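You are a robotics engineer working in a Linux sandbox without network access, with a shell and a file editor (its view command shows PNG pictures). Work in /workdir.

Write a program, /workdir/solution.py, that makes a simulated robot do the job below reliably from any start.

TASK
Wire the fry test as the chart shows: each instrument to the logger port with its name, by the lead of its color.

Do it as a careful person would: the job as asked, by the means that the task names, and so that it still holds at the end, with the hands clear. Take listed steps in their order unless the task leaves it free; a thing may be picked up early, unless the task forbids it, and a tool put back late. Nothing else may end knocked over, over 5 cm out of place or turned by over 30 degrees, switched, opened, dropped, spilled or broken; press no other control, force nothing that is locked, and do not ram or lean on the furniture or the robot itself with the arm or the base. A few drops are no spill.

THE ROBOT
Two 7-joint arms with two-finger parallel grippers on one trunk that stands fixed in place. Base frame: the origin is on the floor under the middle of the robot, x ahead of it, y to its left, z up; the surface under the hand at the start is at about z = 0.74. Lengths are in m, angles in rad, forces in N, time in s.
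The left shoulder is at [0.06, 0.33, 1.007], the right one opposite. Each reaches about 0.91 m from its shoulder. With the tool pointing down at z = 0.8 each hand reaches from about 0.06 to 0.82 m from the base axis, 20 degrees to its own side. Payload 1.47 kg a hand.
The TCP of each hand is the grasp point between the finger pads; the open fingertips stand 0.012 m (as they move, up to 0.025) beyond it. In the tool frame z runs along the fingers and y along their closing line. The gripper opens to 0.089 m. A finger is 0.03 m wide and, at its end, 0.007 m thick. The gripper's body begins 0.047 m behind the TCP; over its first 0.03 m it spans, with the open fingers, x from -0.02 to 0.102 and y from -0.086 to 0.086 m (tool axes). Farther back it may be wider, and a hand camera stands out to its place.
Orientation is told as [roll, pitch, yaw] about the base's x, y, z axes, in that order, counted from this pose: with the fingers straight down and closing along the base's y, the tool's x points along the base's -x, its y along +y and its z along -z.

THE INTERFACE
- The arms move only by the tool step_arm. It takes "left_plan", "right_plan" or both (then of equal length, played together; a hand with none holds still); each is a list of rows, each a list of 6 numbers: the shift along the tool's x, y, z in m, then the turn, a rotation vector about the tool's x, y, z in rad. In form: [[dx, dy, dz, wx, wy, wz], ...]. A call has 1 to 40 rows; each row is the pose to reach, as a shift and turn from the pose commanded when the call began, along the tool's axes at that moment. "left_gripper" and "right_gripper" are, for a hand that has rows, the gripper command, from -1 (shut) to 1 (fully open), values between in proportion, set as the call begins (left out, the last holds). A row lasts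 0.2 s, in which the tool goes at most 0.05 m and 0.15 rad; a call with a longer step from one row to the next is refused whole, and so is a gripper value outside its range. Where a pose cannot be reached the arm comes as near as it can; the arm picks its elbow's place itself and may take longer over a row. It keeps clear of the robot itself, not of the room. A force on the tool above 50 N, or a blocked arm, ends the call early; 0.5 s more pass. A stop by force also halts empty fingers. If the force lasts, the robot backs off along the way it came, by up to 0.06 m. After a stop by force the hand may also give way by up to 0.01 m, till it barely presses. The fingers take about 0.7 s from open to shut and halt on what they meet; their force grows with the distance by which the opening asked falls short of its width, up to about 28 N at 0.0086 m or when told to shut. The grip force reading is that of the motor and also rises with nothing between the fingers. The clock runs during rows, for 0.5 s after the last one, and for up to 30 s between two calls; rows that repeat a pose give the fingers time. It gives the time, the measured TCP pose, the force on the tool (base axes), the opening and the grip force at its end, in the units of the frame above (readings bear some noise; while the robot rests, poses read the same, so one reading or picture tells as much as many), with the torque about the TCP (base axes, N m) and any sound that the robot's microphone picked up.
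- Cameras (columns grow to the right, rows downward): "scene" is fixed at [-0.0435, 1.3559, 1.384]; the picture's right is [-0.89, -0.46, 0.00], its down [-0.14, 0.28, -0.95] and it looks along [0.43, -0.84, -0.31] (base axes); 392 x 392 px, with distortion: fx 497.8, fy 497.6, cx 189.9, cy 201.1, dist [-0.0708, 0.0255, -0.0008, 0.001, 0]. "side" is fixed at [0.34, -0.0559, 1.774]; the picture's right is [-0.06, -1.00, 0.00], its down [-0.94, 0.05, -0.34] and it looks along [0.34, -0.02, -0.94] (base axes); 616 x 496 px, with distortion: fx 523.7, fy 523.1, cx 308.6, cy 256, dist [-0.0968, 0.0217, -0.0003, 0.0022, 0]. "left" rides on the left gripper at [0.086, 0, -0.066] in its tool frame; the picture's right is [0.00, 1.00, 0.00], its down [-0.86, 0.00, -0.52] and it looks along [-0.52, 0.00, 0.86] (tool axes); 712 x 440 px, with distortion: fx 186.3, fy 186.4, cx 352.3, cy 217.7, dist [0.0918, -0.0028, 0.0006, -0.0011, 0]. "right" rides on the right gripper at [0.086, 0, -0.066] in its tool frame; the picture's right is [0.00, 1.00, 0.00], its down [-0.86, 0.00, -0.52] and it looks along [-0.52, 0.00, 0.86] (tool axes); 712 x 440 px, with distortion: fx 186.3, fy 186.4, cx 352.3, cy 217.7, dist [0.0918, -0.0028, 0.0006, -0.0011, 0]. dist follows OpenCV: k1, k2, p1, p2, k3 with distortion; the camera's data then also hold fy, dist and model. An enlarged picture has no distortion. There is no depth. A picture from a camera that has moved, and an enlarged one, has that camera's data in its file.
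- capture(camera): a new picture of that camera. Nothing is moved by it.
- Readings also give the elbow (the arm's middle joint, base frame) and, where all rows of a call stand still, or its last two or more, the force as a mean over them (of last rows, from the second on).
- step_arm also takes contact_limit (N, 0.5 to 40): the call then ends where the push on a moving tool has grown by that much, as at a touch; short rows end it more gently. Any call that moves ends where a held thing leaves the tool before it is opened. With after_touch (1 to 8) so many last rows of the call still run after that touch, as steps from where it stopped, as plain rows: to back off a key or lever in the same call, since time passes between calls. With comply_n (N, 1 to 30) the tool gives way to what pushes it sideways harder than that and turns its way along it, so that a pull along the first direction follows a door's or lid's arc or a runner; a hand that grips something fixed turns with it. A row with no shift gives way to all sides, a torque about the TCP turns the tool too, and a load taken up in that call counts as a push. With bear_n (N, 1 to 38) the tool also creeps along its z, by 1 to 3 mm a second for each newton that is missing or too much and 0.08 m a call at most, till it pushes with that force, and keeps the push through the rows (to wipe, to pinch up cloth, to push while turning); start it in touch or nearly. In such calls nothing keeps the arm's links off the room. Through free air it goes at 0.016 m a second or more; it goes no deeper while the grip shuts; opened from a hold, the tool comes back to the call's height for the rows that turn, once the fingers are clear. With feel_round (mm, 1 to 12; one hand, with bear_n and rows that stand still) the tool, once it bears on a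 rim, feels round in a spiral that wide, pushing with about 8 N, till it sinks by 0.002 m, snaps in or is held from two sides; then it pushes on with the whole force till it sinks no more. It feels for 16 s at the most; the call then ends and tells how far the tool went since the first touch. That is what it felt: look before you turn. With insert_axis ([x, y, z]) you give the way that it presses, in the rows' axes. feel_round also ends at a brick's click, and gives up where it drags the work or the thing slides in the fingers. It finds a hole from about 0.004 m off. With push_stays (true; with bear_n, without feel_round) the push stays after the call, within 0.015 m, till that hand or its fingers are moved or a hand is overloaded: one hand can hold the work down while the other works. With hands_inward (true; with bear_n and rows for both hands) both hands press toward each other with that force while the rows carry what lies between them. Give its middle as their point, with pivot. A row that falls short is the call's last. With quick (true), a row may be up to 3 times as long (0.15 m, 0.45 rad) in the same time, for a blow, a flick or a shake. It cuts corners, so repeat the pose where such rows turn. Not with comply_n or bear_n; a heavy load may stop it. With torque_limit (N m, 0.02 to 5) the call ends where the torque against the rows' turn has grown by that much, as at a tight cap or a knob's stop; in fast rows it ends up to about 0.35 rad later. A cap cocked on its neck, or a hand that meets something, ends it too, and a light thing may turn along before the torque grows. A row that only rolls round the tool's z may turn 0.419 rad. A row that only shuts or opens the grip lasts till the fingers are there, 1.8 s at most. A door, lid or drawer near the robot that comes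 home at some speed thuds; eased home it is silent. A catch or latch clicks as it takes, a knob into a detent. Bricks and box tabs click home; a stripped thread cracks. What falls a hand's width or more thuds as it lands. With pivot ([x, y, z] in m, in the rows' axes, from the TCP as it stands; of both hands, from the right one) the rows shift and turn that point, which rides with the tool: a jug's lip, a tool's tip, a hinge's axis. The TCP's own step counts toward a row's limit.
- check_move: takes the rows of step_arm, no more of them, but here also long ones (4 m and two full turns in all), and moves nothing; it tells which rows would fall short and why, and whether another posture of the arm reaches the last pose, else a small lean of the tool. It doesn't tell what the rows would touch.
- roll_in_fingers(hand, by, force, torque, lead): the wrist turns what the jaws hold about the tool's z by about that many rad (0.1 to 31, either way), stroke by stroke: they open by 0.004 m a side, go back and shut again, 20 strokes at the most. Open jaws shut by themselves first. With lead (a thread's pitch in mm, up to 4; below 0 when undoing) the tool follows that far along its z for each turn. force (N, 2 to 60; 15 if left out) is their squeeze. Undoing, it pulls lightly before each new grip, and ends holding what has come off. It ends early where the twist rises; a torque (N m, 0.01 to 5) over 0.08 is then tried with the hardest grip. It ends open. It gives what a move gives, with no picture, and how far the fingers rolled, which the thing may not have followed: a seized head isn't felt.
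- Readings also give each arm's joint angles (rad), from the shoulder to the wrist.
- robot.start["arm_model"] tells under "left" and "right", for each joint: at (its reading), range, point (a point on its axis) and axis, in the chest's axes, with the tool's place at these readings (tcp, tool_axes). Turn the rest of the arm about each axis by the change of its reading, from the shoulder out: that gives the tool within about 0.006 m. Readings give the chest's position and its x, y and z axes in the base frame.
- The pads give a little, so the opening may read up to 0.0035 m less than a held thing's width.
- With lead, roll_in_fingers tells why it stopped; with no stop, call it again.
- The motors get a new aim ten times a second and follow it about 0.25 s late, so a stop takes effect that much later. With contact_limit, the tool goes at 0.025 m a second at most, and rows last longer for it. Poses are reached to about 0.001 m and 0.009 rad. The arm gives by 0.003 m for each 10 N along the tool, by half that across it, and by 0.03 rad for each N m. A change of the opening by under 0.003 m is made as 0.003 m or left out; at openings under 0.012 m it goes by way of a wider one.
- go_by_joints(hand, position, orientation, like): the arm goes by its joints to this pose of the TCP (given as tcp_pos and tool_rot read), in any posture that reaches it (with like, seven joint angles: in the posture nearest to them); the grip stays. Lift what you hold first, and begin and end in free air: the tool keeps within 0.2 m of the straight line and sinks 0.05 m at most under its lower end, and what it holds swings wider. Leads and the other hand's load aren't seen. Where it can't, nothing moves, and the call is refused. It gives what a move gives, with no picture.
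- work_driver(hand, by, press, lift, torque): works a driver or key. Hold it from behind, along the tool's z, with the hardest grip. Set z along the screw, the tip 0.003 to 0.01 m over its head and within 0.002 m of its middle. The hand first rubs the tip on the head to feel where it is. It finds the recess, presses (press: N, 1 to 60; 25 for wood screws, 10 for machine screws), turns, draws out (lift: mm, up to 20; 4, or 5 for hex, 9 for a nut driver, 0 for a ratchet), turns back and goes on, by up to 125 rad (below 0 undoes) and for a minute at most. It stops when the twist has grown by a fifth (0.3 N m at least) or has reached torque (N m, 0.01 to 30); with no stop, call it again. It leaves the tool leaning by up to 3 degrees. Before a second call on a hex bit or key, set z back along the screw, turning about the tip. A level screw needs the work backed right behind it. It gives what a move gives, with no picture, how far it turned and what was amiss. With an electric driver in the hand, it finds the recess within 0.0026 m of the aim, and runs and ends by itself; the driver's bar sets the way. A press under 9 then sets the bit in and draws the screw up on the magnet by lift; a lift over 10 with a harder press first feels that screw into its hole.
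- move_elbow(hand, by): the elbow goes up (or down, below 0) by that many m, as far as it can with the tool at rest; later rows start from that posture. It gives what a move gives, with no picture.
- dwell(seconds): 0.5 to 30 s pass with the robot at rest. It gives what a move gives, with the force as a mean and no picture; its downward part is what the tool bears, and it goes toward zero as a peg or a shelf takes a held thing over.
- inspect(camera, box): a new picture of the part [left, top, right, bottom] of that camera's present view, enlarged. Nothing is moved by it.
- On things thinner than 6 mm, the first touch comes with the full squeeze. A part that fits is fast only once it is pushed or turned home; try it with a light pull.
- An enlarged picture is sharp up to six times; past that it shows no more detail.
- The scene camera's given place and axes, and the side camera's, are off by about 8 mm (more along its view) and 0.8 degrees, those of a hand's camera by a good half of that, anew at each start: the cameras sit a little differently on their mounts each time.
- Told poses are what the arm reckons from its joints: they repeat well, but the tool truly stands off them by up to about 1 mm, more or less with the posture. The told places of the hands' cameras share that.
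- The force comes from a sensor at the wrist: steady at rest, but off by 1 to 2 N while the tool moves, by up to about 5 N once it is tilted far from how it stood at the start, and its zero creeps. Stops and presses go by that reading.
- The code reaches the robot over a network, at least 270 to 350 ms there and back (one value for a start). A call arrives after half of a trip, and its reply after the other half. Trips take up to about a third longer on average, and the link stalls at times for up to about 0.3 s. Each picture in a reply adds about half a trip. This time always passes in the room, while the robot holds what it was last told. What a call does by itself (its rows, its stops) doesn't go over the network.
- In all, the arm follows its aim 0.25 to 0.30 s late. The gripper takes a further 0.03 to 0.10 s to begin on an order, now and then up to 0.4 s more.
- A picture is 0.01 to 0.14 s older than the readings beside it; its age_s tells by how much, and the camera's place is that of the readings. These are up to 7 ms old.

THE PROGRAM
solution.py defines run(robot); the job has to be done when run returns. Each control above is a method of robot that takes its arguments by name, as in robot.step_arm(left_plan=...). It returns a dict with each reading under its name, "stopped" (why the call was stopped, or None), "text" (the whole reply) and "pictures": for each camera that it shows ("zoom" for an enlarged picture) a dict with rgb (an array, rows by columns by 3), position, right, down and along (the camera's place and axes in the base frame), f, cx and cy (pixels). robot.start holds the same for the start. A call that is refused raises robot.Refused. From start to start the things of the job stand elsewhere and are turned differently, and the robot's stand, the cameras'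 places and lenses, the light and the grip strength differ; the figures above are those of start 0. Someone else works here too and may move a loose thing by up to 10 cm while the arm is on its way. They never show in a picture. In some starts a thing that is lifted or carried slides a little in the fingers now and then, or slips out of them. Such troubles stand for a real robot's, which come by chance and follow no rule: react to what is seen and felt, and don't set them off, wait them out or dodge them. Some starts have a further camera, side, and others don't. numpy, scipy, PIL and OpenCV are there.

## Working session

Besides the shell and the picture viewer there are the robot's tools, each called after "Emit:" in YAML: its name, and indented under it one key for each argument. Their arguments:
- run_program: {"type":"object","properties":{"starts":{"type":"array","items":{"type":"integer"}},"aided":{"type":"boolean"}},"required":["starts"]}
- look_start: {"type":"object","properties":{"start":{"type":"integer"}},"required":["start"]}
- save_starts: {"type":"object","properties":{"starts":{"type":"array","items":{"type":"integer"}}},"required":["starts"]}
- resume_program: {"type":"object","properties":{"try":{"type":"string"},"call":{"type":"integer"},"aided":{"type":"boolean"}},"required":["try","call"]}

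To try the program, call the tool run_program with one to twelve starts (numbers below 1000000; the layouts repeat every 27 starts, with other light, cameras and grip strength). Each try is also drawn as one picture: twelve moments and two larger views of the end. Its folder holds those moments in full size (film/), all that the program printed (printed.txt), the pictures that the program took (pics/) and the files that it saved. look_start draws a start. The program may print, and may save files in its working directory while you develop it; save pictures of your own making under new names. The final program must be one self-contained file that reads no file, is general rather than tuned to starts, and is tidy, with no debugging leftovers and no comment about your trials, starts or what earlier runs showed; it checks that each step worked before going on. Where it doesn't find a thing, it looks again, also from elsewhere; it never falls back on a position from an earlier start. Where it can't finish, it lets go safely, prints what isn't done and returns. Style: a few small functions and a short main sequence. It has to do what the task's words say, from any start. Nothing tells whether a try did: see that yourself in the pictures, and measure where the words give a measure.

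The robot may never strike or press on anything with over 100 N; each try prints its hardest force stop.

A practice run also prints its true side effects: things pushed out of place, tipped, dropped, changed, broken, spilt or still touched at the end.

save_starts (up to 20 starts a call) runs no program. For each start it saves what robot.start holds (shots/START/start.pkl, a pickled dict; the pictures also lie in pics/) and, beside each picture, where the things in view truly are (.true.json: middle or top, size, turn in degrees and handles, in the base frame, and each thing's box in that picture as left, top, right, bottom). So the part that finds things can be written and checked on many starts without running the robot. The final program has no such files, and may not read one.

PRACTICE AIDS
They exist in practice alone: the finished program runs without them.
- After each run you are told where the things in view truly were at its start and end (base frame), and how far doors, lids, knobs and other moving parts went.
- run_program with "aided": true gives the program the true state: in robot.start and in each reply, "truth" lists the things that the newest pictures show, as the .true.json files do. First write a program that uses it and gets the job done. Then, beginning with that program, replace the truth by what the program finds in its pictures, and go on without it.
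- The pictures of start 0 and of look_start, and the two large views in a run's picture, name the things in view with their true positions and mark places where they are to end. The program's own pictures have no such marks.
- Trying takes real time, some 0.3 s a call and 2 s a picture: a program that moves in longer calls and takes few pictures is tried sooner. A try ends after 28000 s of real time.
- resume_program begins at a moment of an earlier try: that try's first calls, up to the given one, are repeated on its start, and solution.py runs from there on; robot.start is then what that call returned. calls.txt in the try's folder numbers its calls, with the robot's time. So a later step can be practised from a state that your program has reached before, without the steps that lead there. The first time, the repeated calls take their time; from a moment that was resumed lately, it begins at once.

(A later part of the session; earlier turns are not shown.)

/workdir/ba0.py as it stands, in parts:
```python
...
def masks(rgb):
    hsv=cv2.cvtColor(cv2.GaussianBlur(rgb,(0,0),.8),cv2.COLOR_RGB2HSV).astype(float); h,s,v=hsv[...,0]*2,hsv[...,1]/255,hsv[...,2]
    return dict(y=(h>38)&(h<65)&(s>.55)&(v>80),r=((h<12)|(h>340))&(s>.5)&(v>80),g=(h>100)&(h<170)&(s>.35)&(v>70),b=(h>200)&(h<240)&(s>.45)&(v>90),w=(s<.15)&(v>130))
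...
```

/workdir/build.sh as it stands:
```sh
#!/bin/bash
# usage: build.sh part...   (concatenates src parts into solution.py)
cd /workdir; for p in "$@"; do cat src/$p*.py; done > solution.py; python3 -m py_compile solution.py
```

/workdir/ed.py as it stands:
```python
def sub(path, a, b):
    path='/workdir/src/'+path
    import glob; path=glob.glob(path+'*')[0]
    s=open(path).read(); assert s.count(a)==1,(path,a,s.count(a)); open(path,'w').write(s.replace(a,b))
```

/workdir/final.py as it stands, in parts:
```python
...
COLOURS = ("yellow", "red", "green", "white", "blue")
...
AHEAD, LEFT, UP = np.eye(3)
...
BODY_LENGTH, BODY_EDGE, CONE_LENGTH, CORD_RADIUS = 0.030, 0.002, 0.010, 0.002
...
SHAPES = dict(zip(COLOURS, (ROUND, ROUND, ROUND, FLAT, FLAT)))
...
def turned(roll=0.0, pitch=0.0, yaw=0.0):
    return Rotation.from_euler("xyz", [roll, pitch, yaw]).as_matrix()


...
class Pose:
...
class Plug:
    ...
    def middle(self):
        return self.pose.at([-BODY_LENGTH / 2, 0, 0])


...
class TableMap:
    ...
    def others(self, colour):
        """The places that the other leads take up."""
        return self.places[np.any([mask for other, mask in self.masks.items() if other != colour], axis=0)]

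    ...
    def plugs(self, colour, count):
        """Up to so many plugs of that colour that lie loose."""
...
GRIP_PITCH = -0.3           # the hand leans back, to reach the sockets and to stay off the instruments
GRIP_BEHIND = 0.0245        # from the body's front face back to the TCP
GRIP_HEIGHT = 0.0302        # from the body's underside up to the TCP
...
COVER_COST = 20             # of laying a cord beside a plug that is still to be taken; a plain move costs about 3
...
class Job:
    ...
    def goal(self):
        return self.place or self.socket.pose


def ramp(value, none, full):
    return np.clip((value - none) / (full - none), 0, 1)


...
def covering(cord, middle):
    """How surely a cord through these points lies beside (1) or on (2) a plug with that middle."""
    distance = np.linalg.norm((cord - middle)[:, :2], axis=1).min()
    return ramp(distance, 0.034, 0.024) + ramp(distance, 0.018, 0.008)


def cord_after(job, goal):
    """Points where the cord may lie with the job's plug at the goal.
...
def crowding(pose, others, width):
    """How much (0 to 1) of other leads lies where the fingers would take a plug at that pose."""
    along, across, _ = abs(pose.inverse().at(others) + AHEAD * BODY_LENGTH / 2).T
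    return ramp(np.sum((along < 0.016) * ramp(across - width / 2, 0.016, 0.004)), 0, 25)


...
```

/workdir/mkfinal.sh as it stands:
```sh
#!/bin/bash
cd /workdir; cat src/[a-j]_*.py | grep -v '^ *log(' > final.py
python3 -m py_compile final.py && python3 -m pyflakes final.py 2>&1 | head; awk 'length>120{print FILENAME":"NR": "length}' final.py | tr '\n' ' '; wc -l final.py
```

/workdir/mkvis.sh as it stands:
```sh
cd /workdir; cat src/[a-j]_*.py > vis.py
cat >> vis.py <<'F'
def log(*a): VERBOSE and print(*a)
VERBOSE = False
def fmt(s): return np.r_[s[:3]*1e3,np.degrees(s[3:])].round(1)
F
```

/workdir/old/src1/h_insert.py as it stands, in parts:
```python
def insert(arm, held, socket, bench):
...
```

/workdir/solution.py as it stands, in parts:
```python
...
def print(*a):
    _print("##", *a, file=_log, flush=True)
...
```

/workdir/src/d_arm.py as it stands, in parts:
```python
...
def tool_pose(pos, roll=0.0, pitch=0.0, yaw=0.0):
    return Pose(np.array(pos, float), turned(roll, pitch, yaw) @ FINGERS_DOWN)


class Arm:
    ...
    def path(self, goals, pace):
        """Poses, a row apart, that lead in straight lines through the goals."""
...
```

```bash
cd /workdir; cat > /tmp/e3.py <<'EOF'
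import sys; sys.path.insert(0,'/workdir')
from ed import sub
sub('a_','''"""Wire the fry test: both plugs of each lead go into the two sockets of its colour."""''',
'''"""Wire the fry test: each lead joins the instrument and the logger port that are marked with its colour.

The hands' cameras find the sockets, then the plugs. One plug at a time is taken, lined up with its socket by
sight and pushed in till it clicks. At the end each socket is looked at once more.
"""''')
sub('c_','''        self.left, self.centre, self.right = y.max() + 0.03, np.median(y), y.min() - 0.135
        self.ports = [min(pair, key=lambda socket: abs(socket.pose.pos[1] - self.centre))       # the logger's
                      for colour in COLOURS if (pair := [socket for socket in sockets if socket.colour == colour])]
''','''        self.left, self.centre, self.right = y.max() + END_WIDTHS[0], np.median(y), y.min() - END_WIDTHS[1]
        self.ports = [min(self.pair(colour), key=lambda socket: abs(socket.pose.pos[1] - self.centre))
                      for colour in COLOURS if self.pair(colour)]       # the logger stands in the middle

    def pair(self, colour):
        return [socket for socket in self.sockets if socket.colour == colour]

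    def empty(self):
        return [socket for socket in self.sockets if not socket.filled]
''')
sub('c_','''@dataclass(eq=False)
class Socket:''','''END_WIDTHS = (0.03, 0.135)  # how far the instruments stand out beyond the leftmost and the rightmost socket


@dataclass(eq=False)
class Socket:''')
sub('e_','''        return next((colour for colour, mask in self.masks.items() if colour != plug.colour and np.sum(mask & body) > 3), None)
''','''        return self.other_in(body, plug.colour, cells=4)
''')
sub('e_','''    def leg(self, colour, pose):''','''    def other_in(self, area, colour, cells=1):
        """The colour of another lead that takes up so many cells of that area; None if none does."""
        return next((other for other in COLOURS if other != colour and np.sum(self.masks[other] & area) >= cells), None)

    def leg(self, colour, pose):''')
sub('e_','''        there = np.linalg.norm(self.places - end, axis=2) < 0.007
        over = (colour for colour, mask in self.masks.items() if colour != plug.colour and np.any(mask & there))
        return end, next(over, None)
''','''        return end, self.other_in(np.linalg.norm(self.places - end, axis=2) < 0.007, plug.colour)
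''')
sub('g_','''    rise = GRIP_HEIGHT - SHAPES[plug.colour].height / 2
    about_middle = Pose(AHEAD * -BODY_LENGTH / 2, turned(yaw=twist))
    grip = plug.pose @ about_middle @ tool_pose([(BODY_LENGTH / 2 - GRIP_BEHIND) * lean, 0, rise], pitch=GRIP_PITCH * lean)
''','''    from_middle = [(BODY_LENGTH / 2 - GRIP_BEHIND) * lean, 0, GRIP_HEIGHT - SHAPES[plug.colour].height / 2]
    about_middle = Pose(AHEAD * -BODY_LENGTH / 2, turned(yaw=twist))
    grip = plug.pose @ about_middle @ tool_pose(from_middle, pitch=GRIP_PITCH * lean)
''')
sub('g_','''Lift the hand and bring it over the goal, off the instruments and above the plugs in them; tells if it got there.''','''Lift the hand and bring it over the goal, clear of the instruments and their plugs; tells if it got there.''')
sub('h_','''RIM_DEPTH, SURE_DEPTH = 0.002, 0.004     # how deep a pin may seem to be while it is on the hole's rim, and once it is in
RIM_FORCE, PUSH_FORCE = 14, 40           # the most to push with at those depths
PUSH_STEPS = [AHEAD * 0.007] + [AHEAD * 0.0025 + UP * 0.0006] * 20      # rising, to make up for the sag
MAYBE_OUT, SURELY_OUT = 0.0014, 0.003     # how far a plug's face may seem to stand off its socket
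SIDE_GIVE = np.array([0, 1 / 5000, 1 / 3500])       # m for each N across the push
''','''PUSH_STEPS = [AHEAD * 0.007] + [AHEAD * 0.0025 + UP * 0.0006] * 20      # rising, to make up for the sag
SIDE_GIVE = np.array([0, 1 / 5000, 1 / 3500])   # m for each N across the push
RIM_DEPTH, SURE_DEPTH = 0.002, 0.004            # how deep a pin seems to be on the hole's rim, and once it is surely in
RIM_FORCE, PUSH_FORCE = 14, 40                  # the most to push with at those depths
MAYBE_OUT, SURELY_OUT = 0.0014, 0.003           # how far a plug's face seems to stand off its socket
''')
sub('i_','''    return ramp(np.linalg.norm(spot - job.plug.middle), 0.22, 0.08) * (
        min(travel, 0.08) * (20 + 60 * ramp(to_plug, 0.3, 0.15)) + 10 * ramp(travel, 0.03, 0.06) * ramp(to_plug, 0.09, 0.05))
''','''    pulls_cord = min(travel, 0.08) * (20 + 60 * ramp(to_plug, 0.3, 0.15))
    lifts_plug = 10 * ramp(travel, 0.03, 0.06) * ramp(to_plug, 0.09, 0.05)
    return ramp(np.linalg.norm(spot - job.plug.middle), 0.22, 0.08) * (pulls_cord + lifts_plug)
''')
sub('i_','''        own_cord = cord_after(job, place)
        return (25 * np.linalg.norm(middle - at_ease) + 6 * crowding(place, others, SHAPES[plug.colour].width + 0.01)
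                + 4 * np.any(np.linalg.norm((others[:, None] - passed)[..., :2], axis=2) < 0.006)
                + sum((COVER_COST if other is making_way_for else 1) * covering(cord, middle)
                      + 4 * covering(own_cord, other.plug.middle) for other, cord in rivals.items())
                + sum(6 * ramp(abs(socket.pose.pos[1] - middle[1]), 0.036, 0.024) for socket in bench.sockets if socket.filled))
''','''        own_cord = cord_after(job, place)
        crowded = crowding(place, others, SHAPES[plug.colour].width + 0.01)
        crosses = np.any(np.linalg.norm((others[:, None] - passed)[..., :2], axis=2) < 0.006)
        overhung = sum(ramp(abs(socket.pose.pos[1] - middle[1]), 0.036, 0.024)
                       for socket in bench.sockets if socket.filled)
        covers = sum((COVER_COST if other is making_way_for else 1) * covering(cord, middle)
                     + 4 * covering(own_cord, other.plug.middle) for other, cord in rivals.items())
        return 25 * np.linalg.norm(middle - at_ease) + 6 * crowded + 4 * crosses + 6 * overhung + covers
''')
sub('i_','''        sockets = [socket for socket in bench.sockets if socket.colour == colour]
''','''        sockets = bench.pair(colour)
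''')
sub('j_','''The arm and the action that draw a socket's plug, covered or out of sight, along by its cord; None if none can.''','''The arm and the action that draw a covered or unseen plug along by its cord; None if it can't be done.''')
sub('j_','''    ends = {other: other.pose.pos for other in bench.sockets if other.colour == socket.colour and other is not socket}
''','''    def in_the_open(place):
        return table.edge + 0.01 < place[0] < bench.front - 0.07

    ends = {other: other.pose.pos for other in bench.pair(socket.colour) if other is not socket}
''')
sub('j_','''np.linalg.norm(goal.pos - end) * (table.edge + 0.01 < goal.pos[0] < bench.front - 0.07))''','''np.linalg.norm(goal.pos - end) * in_the_open(goal.pos))''')
sub('j_','''        socket.filled = plug is not None and socket.pose.pos[0] - plug.pose.pos[0] < (SURELY_OUT if socket.pressed else MAYBE_OUT)
''','''        allowed = SURELY_OUT if socket.pressed else MAYBE_OUT
        socket.filled = plug is not None and socket.pose.pos[0] - plug.pose.pos[0] < allowed
''')
sub('j_','''    empty = [socket for socket in bench.sockets if not socket.filled]
''','''    empty = bench.empty()
''')
sub('j_','''        checking = all(socket.filled for socket in bench.sockets)
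''','''        checking = not bench.empty()
''')
sub('j_','''        if checking and all(socket.filled for socket in bench.sockets):''','''        if checking and not bench.empty():''')
sub('j_','''        seated = sum(socket.filled for socket in bench.sockets if socket.colour == colour) if bench else 0
''','''        seated = sum(socket.filled for socket in bench.pair(colour)) if bench else 0
''')
EOF
python3 /tmp/e3.py; bash mkfinal.sh; sh mkvis.sh; (export OMP_NUM_THREADS=1 OPENBLAS_NUM_THREADS=1; time python3 t_replay.py 021); ./build.sh a_ b_ c_ d_ e_ f_ g_ h_ i_ j_ x_ z_
```

```text
python3.13: No module named pyflakes
1122 final.py
 0 021: gp w rp y b g Yp! Yp r G R W B Y
 3 021: rp y r Gp bp w bp g b R G W Y B
 4 021: gp w rp y r Wp b g G W Y B R
 6 021: Rp y r gp bp w b g R G W Y B
 8 021: Rp y r gp wp bp>b b w g G R Y W B
 9 021: rp Rp y r bp w gp b g G W B R Y
10 021: r y gp wp bp w gp b g G R W Y B
12 021: gp w b g rp Rp rp y r G W Y R B
18 021: y r gp bp w b g G R! R Y W B
real	3m46.881s
user	6m45.512s
sys	0m1.579s
```

Emit:
run_program:
  starts: [10800,10804,10808,10809,10812,10818]

```text
start 10800: the program ran to its end; ended at 1125 s after 598 calls; force stops 0; side effects: none; picture: runs/024_start10800/film.png
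truly, at the start (base frame, m): yellow lead middle [0.542, 0.11, 0.744]; yellow plug middle [0.665, 0.235, 0.747], turned -106.0 degrees; yellow plug middle [0.577, -0.062, 0.747], turned -106.0 degrees; red lead middle [0.596, 0.222, 0.743]; red plug middle [0.682, 0.309, 0.746], turned -109.0 degrees; red plug middle [0.612, 0.101, 0.746], turned -109.0 degrees; green lead middle [0.588, -0.235, 0.743]; green plug middle [0.651, -0.125, 0.746], turned -95.0 degrees; green plug middle [0.631, -0.354, 0.746], turned -95.0 degrees; white lead middle [0.566, -0.24, 0.743]; white plug middle [0.65, -0.081, 0.745], turned -92.0 degrees; white plug middle [0.641, -0.403, 0.745], turned -92.0 degrees; blue lead middle [0.506, -0.214, 0.741]; blue plug middle [0.652, -0.031, 0.745], turned -102.0 degrees; blue plug middle [0.568, -0.441, 0.745], turned -102.0 degrees
truly, at the end (base frame, m): yellow lead middle [0.589, 0.136, 0.756]; yellow plug middle [0.703, 0.22, 0.776], turned -90.0 degrees; yellow plug middle [0.703, 0.054, 0.776], turned -90.0 degrees; red lead middle [0.621, 0.071, 0.764]; red plug middle [0.703, 0.135, 0.776], turned -91.0 degrees; red plug middle [0.703, 0.012, 0.776], turned -89.0 degrees; green lead middle [0.624, -0.111, 0.767]; green plug middle [0.703, -0.03, 0.776], turned -90.0 degrees; green plug middle [0.703, -0.195, 0.776], turned -90.0 degrees; white lead middle [0.591, -0.177, 0.757]; white plug middle [0.7, -0.072, 0.776], turned -90.0 degrees; white plug middle [0.7, -0.285, 0.776], turned -90.0 degrees; blue lead middle [0.555, -0.239, 0.753]; blue plug middle [0.7, -0.114, 0.776], turned -90.0 degrees; blue plug middle [0.7, -0.375, 0.776], turned -90.0 degrees

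start 10804: the program ran to its end; ended at 1145 s after 630 calls; force stops 0; side effects: none; picture: runs/024_start10804/film.png
truly, at the start (base frame, m): yellow lead middle [0.581, 0.27, 0.745]; yellow plug middle [0.705, 0.415, 0.746], turned -105.0 degrees; yellow plug middle [0.626, 0.115, 0.746], turned -105.0 degrees; red lead middle [0.556, 0.277, 0.743]; red plug middle [0.617, 0.383, 0.746], turned -94.0 degrees; red plug middle [0.602, 0.164, 0.746], turned -94.0 degrees; green lead middle [0.561, -0.157, 0.743]; green plug middle [0.61, -0.04, 0.746], turned -88.0 degrees; green plug middle [0.62, -0.27, 0.746], turned -88.0 degrees; white lead middle [0.524, -0.149, 0.744]; white plug middle [0.633, 0.004, 0.745], turned -93.0 degrees; white plug middle [0.568, -0.311, 0.746], turned -94.0 degrees; blue lead middle [0.525, -0.167, 0.743]; blue plug middle [0.607, 0.05, 0.745], turned -83.0 degrees; blue plug middle [0.654, -0.365, 0.745], turned -84.0 degrees
truly, at the end (base frame, m): yellow lead middle [0.649, 0.18, 0.767]; yellow plug middle [0.703, 0.32, 0.776], turned -90.0 degrees; yellow plug middle [0.703, 0.154, 0.776], turned -90.0 degrees; red lead middle [0.632, 0.193, 0.761]; red plug middle [0.703, 0.235, 0.776], turned -90.0 degrees; red plug middle [0.703, 0.112, 0.776], turned -90.0 degrees; green lead middle [0.625, -0.018, 0.765]; green plug middle [0.703, 0.07, 0.776], turned -90.0 degrees; green plug middle [0.703, -0.095, 0.776], turned -89.0 degrees; white lead middle [0.592, -0.081, 0.755]; white plug middle [0.7, 0.028, 0.775], turned -90.0 degrees; white plug middle [0.7, -0.185, 0.776], turned -90.0 degrees; blue lead middle [0.557, -0.138, 0.752]; blue plug middle [0.7, -0.014, 0.775], turned -90.0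 degrees; blue plug middle [0.7, -0.275, 0.776], turned -90.0 degrees

start 10808: the program ran to its end; ended at 918 s after 511 calls; force stops 0; side effects: none; picture: runs/024_start10808/film.png
truly, at the start (base frame, m): yellow lead middle [0.568, 0.328, 0.743]; yellow plug middle [0.661, 0.477, 0.746], turned -94.0 degrees; yellow plug middle [0.64, 0.167, 0.746], turned -94.0 degrees; red lead middle [0.523, 0.262, 0.744]; red plug middle [0.616, 0.341, 0.747], turned -113.0 degrees; red plug middle [0.529, 0.14, 0.746], turned -113.0 degrees; green lead middle [0.607, -0.106, 0.743]; green plug middle [0.651, 0.013, 0.746], turned -85.0 degrees; green plug middle [0.67, -0.216, 0.746], turned -85.0 degrees; white lead middle [0.55, -0.116, 0.743]; white plug middle [0.592, 0.058, 0.746], turned -77.0 degrees; white plug middle [0.663, -0.256, 0.745], turned -77.0 degrees; blue lead middle [0.565, -0.11, 0.744]; blue plug middle [0.674, 0.054, 0.745], turned -91.0 degrees; blue plug middle [0.666, -0.364, 0.745], turned -91.0 degrees
truly, at the end (base frame, m): yellow lead middle [0.589, 0.285, 0.757]; yellow plug middle [0.703, 0.37, 0.776], turned -90.0 degrees; yellow plug middle [0.703, 0.204, 0.776], turned -90.0 degrees; red lead middle [0.621, 0.221, 0.764]; red plug middle [0.703, 0.285, 0.776], turned -90.0 degrees; red plug middle [0.703, 0.162, 0.776], turned -89.0 degrees; green lead middle [0.624, 0.039, 0.767]; green plug middle [0.703, 0.12, 0.776], turned -91.0 degrees; green plug middle [0.703, -0.045, 0.776], turned -90.0 degrees; white lead middle [0.59, -0.028, 0.757]; white plug middle [0.7, 0.078, 0.776], turned -91.0 degrees; white plug middle [0.7, -0.135, 0.776], turned -90.0 degrees; blue lead middle [0.563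, -0.071, 0.754]; blue plug middle [0.7, 0.036, 0.776], turned -90.0 degrees; blue plug middle [0.7, -0.225, 0.776], turned -90.0 degrees

start 10809: the program ran to its end; ended at 1007 s after 541 calls; force stops 0; side effects: none; picture: runs/024_start10809/film.png
truly, at the start (base frame, m): yellow lead middle [0.573, 0.244, 0.744]; yellow plug middle [0.689, 0.373, 0.746], turned -104.0 degrees; yellow plug middle [0.619, 0.072, 0.746], turned -107.0 degrees; red lead middle [0.577, 0.216, 0.743]; red plug middle [0.602, 0.332, 0.747], turned -80.0 degrees; red plug middle [0.655, 0.119, 0.746], turned -79.0 degrees; green lead middle [0.616, -0.206, 0.743]; green plug middle [0.667, -0.09, 0.746], turned -88.0 degrees; green plug middle [0.673, -0.32, 0.746], turned -88.0 degrees; white lead middle [0.51, -0.212, 0.743]; white plug middle [0.579, -0.047, 0.746], turned -86.0 degrees; white plug middle [0.599, -0.368, 0.746], turned -86.0 degrees; blue lead middle [0.565, -0.211, 0.743]; blue plug middle [0.676, -0.004, 0.745], turned -91.0 degrees; blue plug middle [0.668, -0.422, 0.745], turned -91.0 degrees
truly, at the end (base frame, m): yellow lead middle [0.603, 0.217, 0.757]; yellow plug middle [0.703, 0.27, 0.776], turned -90.0 degrees; yellow plug middle [0.703, 0.104, 0.776], turned -90.0 degrees; red lead middle [0.627, 0.14, 0.763]; red plug middle [0.702, 0.185, 0.776], turned -90.0 degrees; red plug middle [0.703, 0.062, 0.776], turned -90.0 degrees; green lead middle [0.624, -0.061, 0.766]; green plug middle [0.703, 0.02, 0.776], turned -90.0 degrees; green plug middle [0.703, -0.145, 0.776], turned -90.0 degrees; white lead middle [0.591, -0.13, 0.756]; white plug middle [0.7, -0.022, 0.776], turned -90.0 degrees; white plug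 middle [0.7, -0.235, 0.776], turned -90.0 degrees; blue lead middle [0.557, -0.196, 0.753]; blue plug middle [0.7, -0.064, 0.776], turned -90.0 degrees; blue plug middle [0.7, -0.325, 0.776], turned -90.0 degrees

start 10812: the program ran to its end; ended at 1003 s after 551 calls; force stops 0; side effects: none; picture: runs/024_start10812/film.png
truly, at the start (base frame, m): yellow lead middle [0.608, 0.235, 0.743]; yellow plug middle [0.739, 0.351, 0.746], turned -111.0 degrees; yellow plug middle [0.625, 0.064, 0.746], turned -110.0 degrees; red lead middle [0.597, 0.211, 0.744]; red plug middle [0.652, 0.318, 0.747], turned -95.0 degrees; red plug middle [0.646, 0.092, 0.746], turned -101.0 degrees; green lead middle [0.587, -0.2, 0.743]; green plug middle [0.617, -0.076, 0.746], turned -78.0 degrees; green plug middle [0.663, -0.302, 0.746], turned -78.0 degrees; white lead middle [0.558, -0.2, 0.743]; white plug middle [0.638, -0.039, 0.745], turned -90.0 degrees; white plug middle [0.638, -0.361, 0.745], turned -90.0 degrees; blue lead middle [0.476, -0.175, 0.726]; blue plug middle [0.626, 0.003, 0.745], turned -103.0 degrees; blue plug middle [0.531, -0.404, 0.746], turned -105.0 degrees
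truly, at the end (base frame, m): yellow lead middle [0.61, 0.219, 0.759]; yellow plug middle [0.703, 0.27, 0.776], turned -90.0 degrees; yellow plug middle [0.703, 0.104, 0.776], turned -90.0 degrees; red lead middle [0.639, 0.143, 0.766]; red plug middle [0.703, 0.185, 0.776], turned -90.0 degrees; red plug middle [0.703, 0.062, 0.776], turned -89.0 degrees; green lead middle [0.624, -0.061, 0.767]; green plug middle [0.703, 0.02, 0.776], turned -91.0 degrees; green plug middle [0.703, -0.145, 0.776], turned -90.0 degrees; white lead middle [0.591, -0.128, 0.757]; white plug middle [0.7, -0.022, 0.776], turned -90.0 degrees; white plug middle [0.7, -0.235, 0.776], turned -90.0 degrees; blue lead middle [0.555, -0.191, 0.753]; blue plug middle [0.7, -0.064, 0.776], turned -90.0 degrees; blue plug middle [0.7, -0.325, 0.776], turned -90.0 degrees

start 10818: the program ran to its end; ended at 1011 s after 580 calls; force stops 0; side effects: none; picture: runs/024_start10818/film.png
truly, at the start (base frame, m): yellow lead middle [0.579, 0.208, 0.743]; yellow plug middle [0.675, 0.36, 0.746], turned -88.0 degrees; yellow plug middle [0.657, 0.05, 0.746], turned -93.0 degrees; red lead middle [0.569, 0.167, 0.744]; red plug middle [0.664, 0.238, 0.746], turned -120.0 degrees; red plug middle [0.575, 0.046, 0.746], turned -112.0 degrees; green lead middle [0.609, -0.196, 0.743]; green plug middle [0.654, -0.078, 0.746], turned -85.0 degrees; green plug middle [0.672, -0.307, 0.746], turned -85.0 degrees; white lead middle [0.537, -0.211, 0.743]; white plug middle [0.59, -0.04, 0.746], turned -80.0 degrees; white plug middle [0.642, -0.356, 0.745], turned -80.0 degrees; blue lead middle [0.542, -0.229, 0.743]; blue plug middle [0.664, -0.013, 0.745], turned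 -88.0 degrees; blue plug middle [0.637, -0.43, 0.745], turned -90.0 degrees
truly, at the end (base frame, m): yellow lead middle [0.589, 0.183, 0.757]; yellow plug middle [0.703, 0.27, 0.776], turned -90.0 degrees; yellow plug middle [0.703, 0.104, 0.776], turned -90.0 degrees; red lead middle [0.621, 0.121, 0.764]; red plug middle [0.703, 0.185, 0.776], turned -91.0 degrees; red plug middle [0.703, 0.062, 0.776], turned -89.0 degrees; green lead middle [0.624, -0.061, 0.766]; green plug middle [0.703, 0.02, 0.776], turned -91.0 degrees; green plug middle [0.703, -0.145, 0.776], turned -90.0 degrees; white lead middle [0.591, -0.136, 0.757]; white plug middle [0.7, -0.022, 0.776], turned -90.0 degrees; white plug middle [0.7, -0.235, 0.776], turned -90.0 degrees; blue lead middle [0.567, -0.204, 0.753]; blue plug middle [0.7, -0.064, 0.776], turned -91.0 degrees; blue plug middle [0.7, -0.325, 0.776], turned -90.0 degrees
```

```bash
cd /workdir; python3 sm.py 024 | sed 's/<[0-9]*: /</g'; mkdir -p old/src8 && cp src/* old/src8/; bash mkfinal.sh 2>/dev/null; grep -n "log(\|fmt(\|pickle\|open(\|print(" final.py
```

```text
10800: gp w <FAULT drop at 1.0> <didn't come along> w <FAULT drop at 0.3> <didn't come along> wp w <FAULT drop at 1.0> <didn't come along> w16 rp y19 b13 g14 Yp <fingers' way> Yp~ R18 G18 R14 W17 B13 Y15 | seats 0.5 -0. 0.6 0.1 -0.1 0.3 0.7 0.7 0.7 0.6 (10)
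10804: gp bp w25 rp y20 r <FAULT drop at 0.3> <didn't come along> Wp b <FAULT drop at 0.3> <didn't come along> b <FAULT drop at 0.7> <didn't come along> r40 <jams or slides in the > r36 G19 Y19 R16 G15 W18 B14 b17 | seats 0.2 -0.1 0.4 -0.5 -0.3 0.5 0.5 0. 1. 0.9 (10)
10808: Rp y22 r13 gp wp bp <FAULT drop at 0.3> <didn't come along> w14 b22 g18 G20 R20 Y19 W13 B17 | seats 0.9 0.4 1.2 -0.3 -0.2 0.7 0.5 0.6 0.7 1.1 (10)
10809: rp Rp y17 r13 bp <FAULT drop at 0.3> <didn't come along> gp w21 b13 G16 G17 W19 B14 R <FAULT drop at 0.7> <didn't come along> R23 Y15 | seats 0.6 0.4 0.4 -0.2 -0.2 0.6 1. 0.9 -0. 0.9 (10)
10812: gp bp w16 b16 g16 rp Rp rp y19 r21 G14 W24 B <FAULT drop at 0.3> <didn't come along> Y19 R14 B13 | seats 0.5 0.5 0.8 0.5 0.1 0.5 0.9 0.9 0.7 0.7 (10)
10818: y16 r23 gp <FAULT drop at 1.0> <didn't come along> bp w <FAULT drop at socket> <has slipped> w12 gp b14 g17 G21 R18 Y <FAULT drop at 1.0> <didn't come along> Y <fingers' way> W14 B16 Yp <didn't come along> Y~16 | seats 0.4 0.2 0.5 0.2 0. -0.3 0.1 -0. 0.3 0.5 (10)
python3.13: No module named pyflakes
1122 final.py
1018:        print(f"{job.plug.colour} lead: {setback}")
1038:    def in_the_open(place):
1049:        goal = max(goals, key=lambda goal: np.linalg.norm(goal.pos - end) * in_the_open(goal.pos))
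1122:            print(f"Not done: {2 - seated} of the {colour} lead's two plugs not plugged in.")
```

```bash
cd /workdir; python3 - <<'EOF'
import ast,re,builtins
s=open('final.py').read(); t=ast.parse(s)
names=set()
for n in ast.walk(t):
    if isinstance(n,(ast.FunctionDef,ast.ClassDef)): names.add(n.name)
    if isinstance(n,ast.Name) and isinstance(n.ctx,ast.Store): names.add(n.id)
    if isinstance(n,ast.Attribute) and isinstance(n.ctx,ast.Store): names.add(n.attr)
    if isinstance(n,ast.alias): names.add(n.asname or n.name)
    if isinstance(n,ast.arg): names.add(n.arg)
print('used once:',[x for x in names if len(re.findall(r'\b'+x+r'\b',s))<2])
print('undefined:',{n.id for n in ast.walk(t) if isinstance(n,ast.Name) and isinstance(n.ctx,ast.Load)}-names-set(dir(builtins)))
for f in ast.walk(t):
    if isinstance(f,ast.FunctionDef):
        st={n.id for n in ast.walk(f) if isinstance(n,ast.Name) and isinstance(n.ctx,ast.Store)}|{a.arg for a in ast.walk(f) if isinstance(a,ast.arg)}
        ld={n.id for n in ast.walk(f) if isinstance(n,ast.Name) and isinstance(n.ctx,ast.Load)}
        if st-ld-{'_'}: print(f.name,st-ld-{'_'})
print(sorted(((f.end_lineno-f.lineno+1,f.name) for f in ast.walk(t) if isinstance(f,ast.FunctionDef)),reverse=True)[:6])
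EOF
grep -n -i "trial\|earlier run\|start [0-9]\|debug\|todo" final.py; cp final.py solution.py; md5sum solution.py
```

```text
used once: ['__matmul__', 'run', 'CONE_LENGTH']
undefined: {'setback'}
[(28, 'fit_plug'), (23, 'plug_in'), (23, 'best_place'), (20, 'find_bench'), (19, 'seat'), (19, 'push_home')]
7430ec5268831de4b773e46ad0343962  solution.py
```

```bash
cd /workdir; python3 - <<'EOF'
from ed import sub
sub('a_','BODY_LENGTH, BODY_EDGE, CONE_LENGTH, CORD_RADIUS = 0.030, 0.002, 0.010, 0.002','BODY_LENGTH, BODY_EDGE, CORD_RADIUS = 0.030, 0.002, 0.002')
EOF
bash mkfinal.sh 2>/dev/null | tail -1; cp final.py solution.py; python3 -c "import solution; print('ok')"; md5sum solution.py
```

```text
1122 final.py
ok
379e196ee2b150bd8ca6557c914640be  solution.py
```

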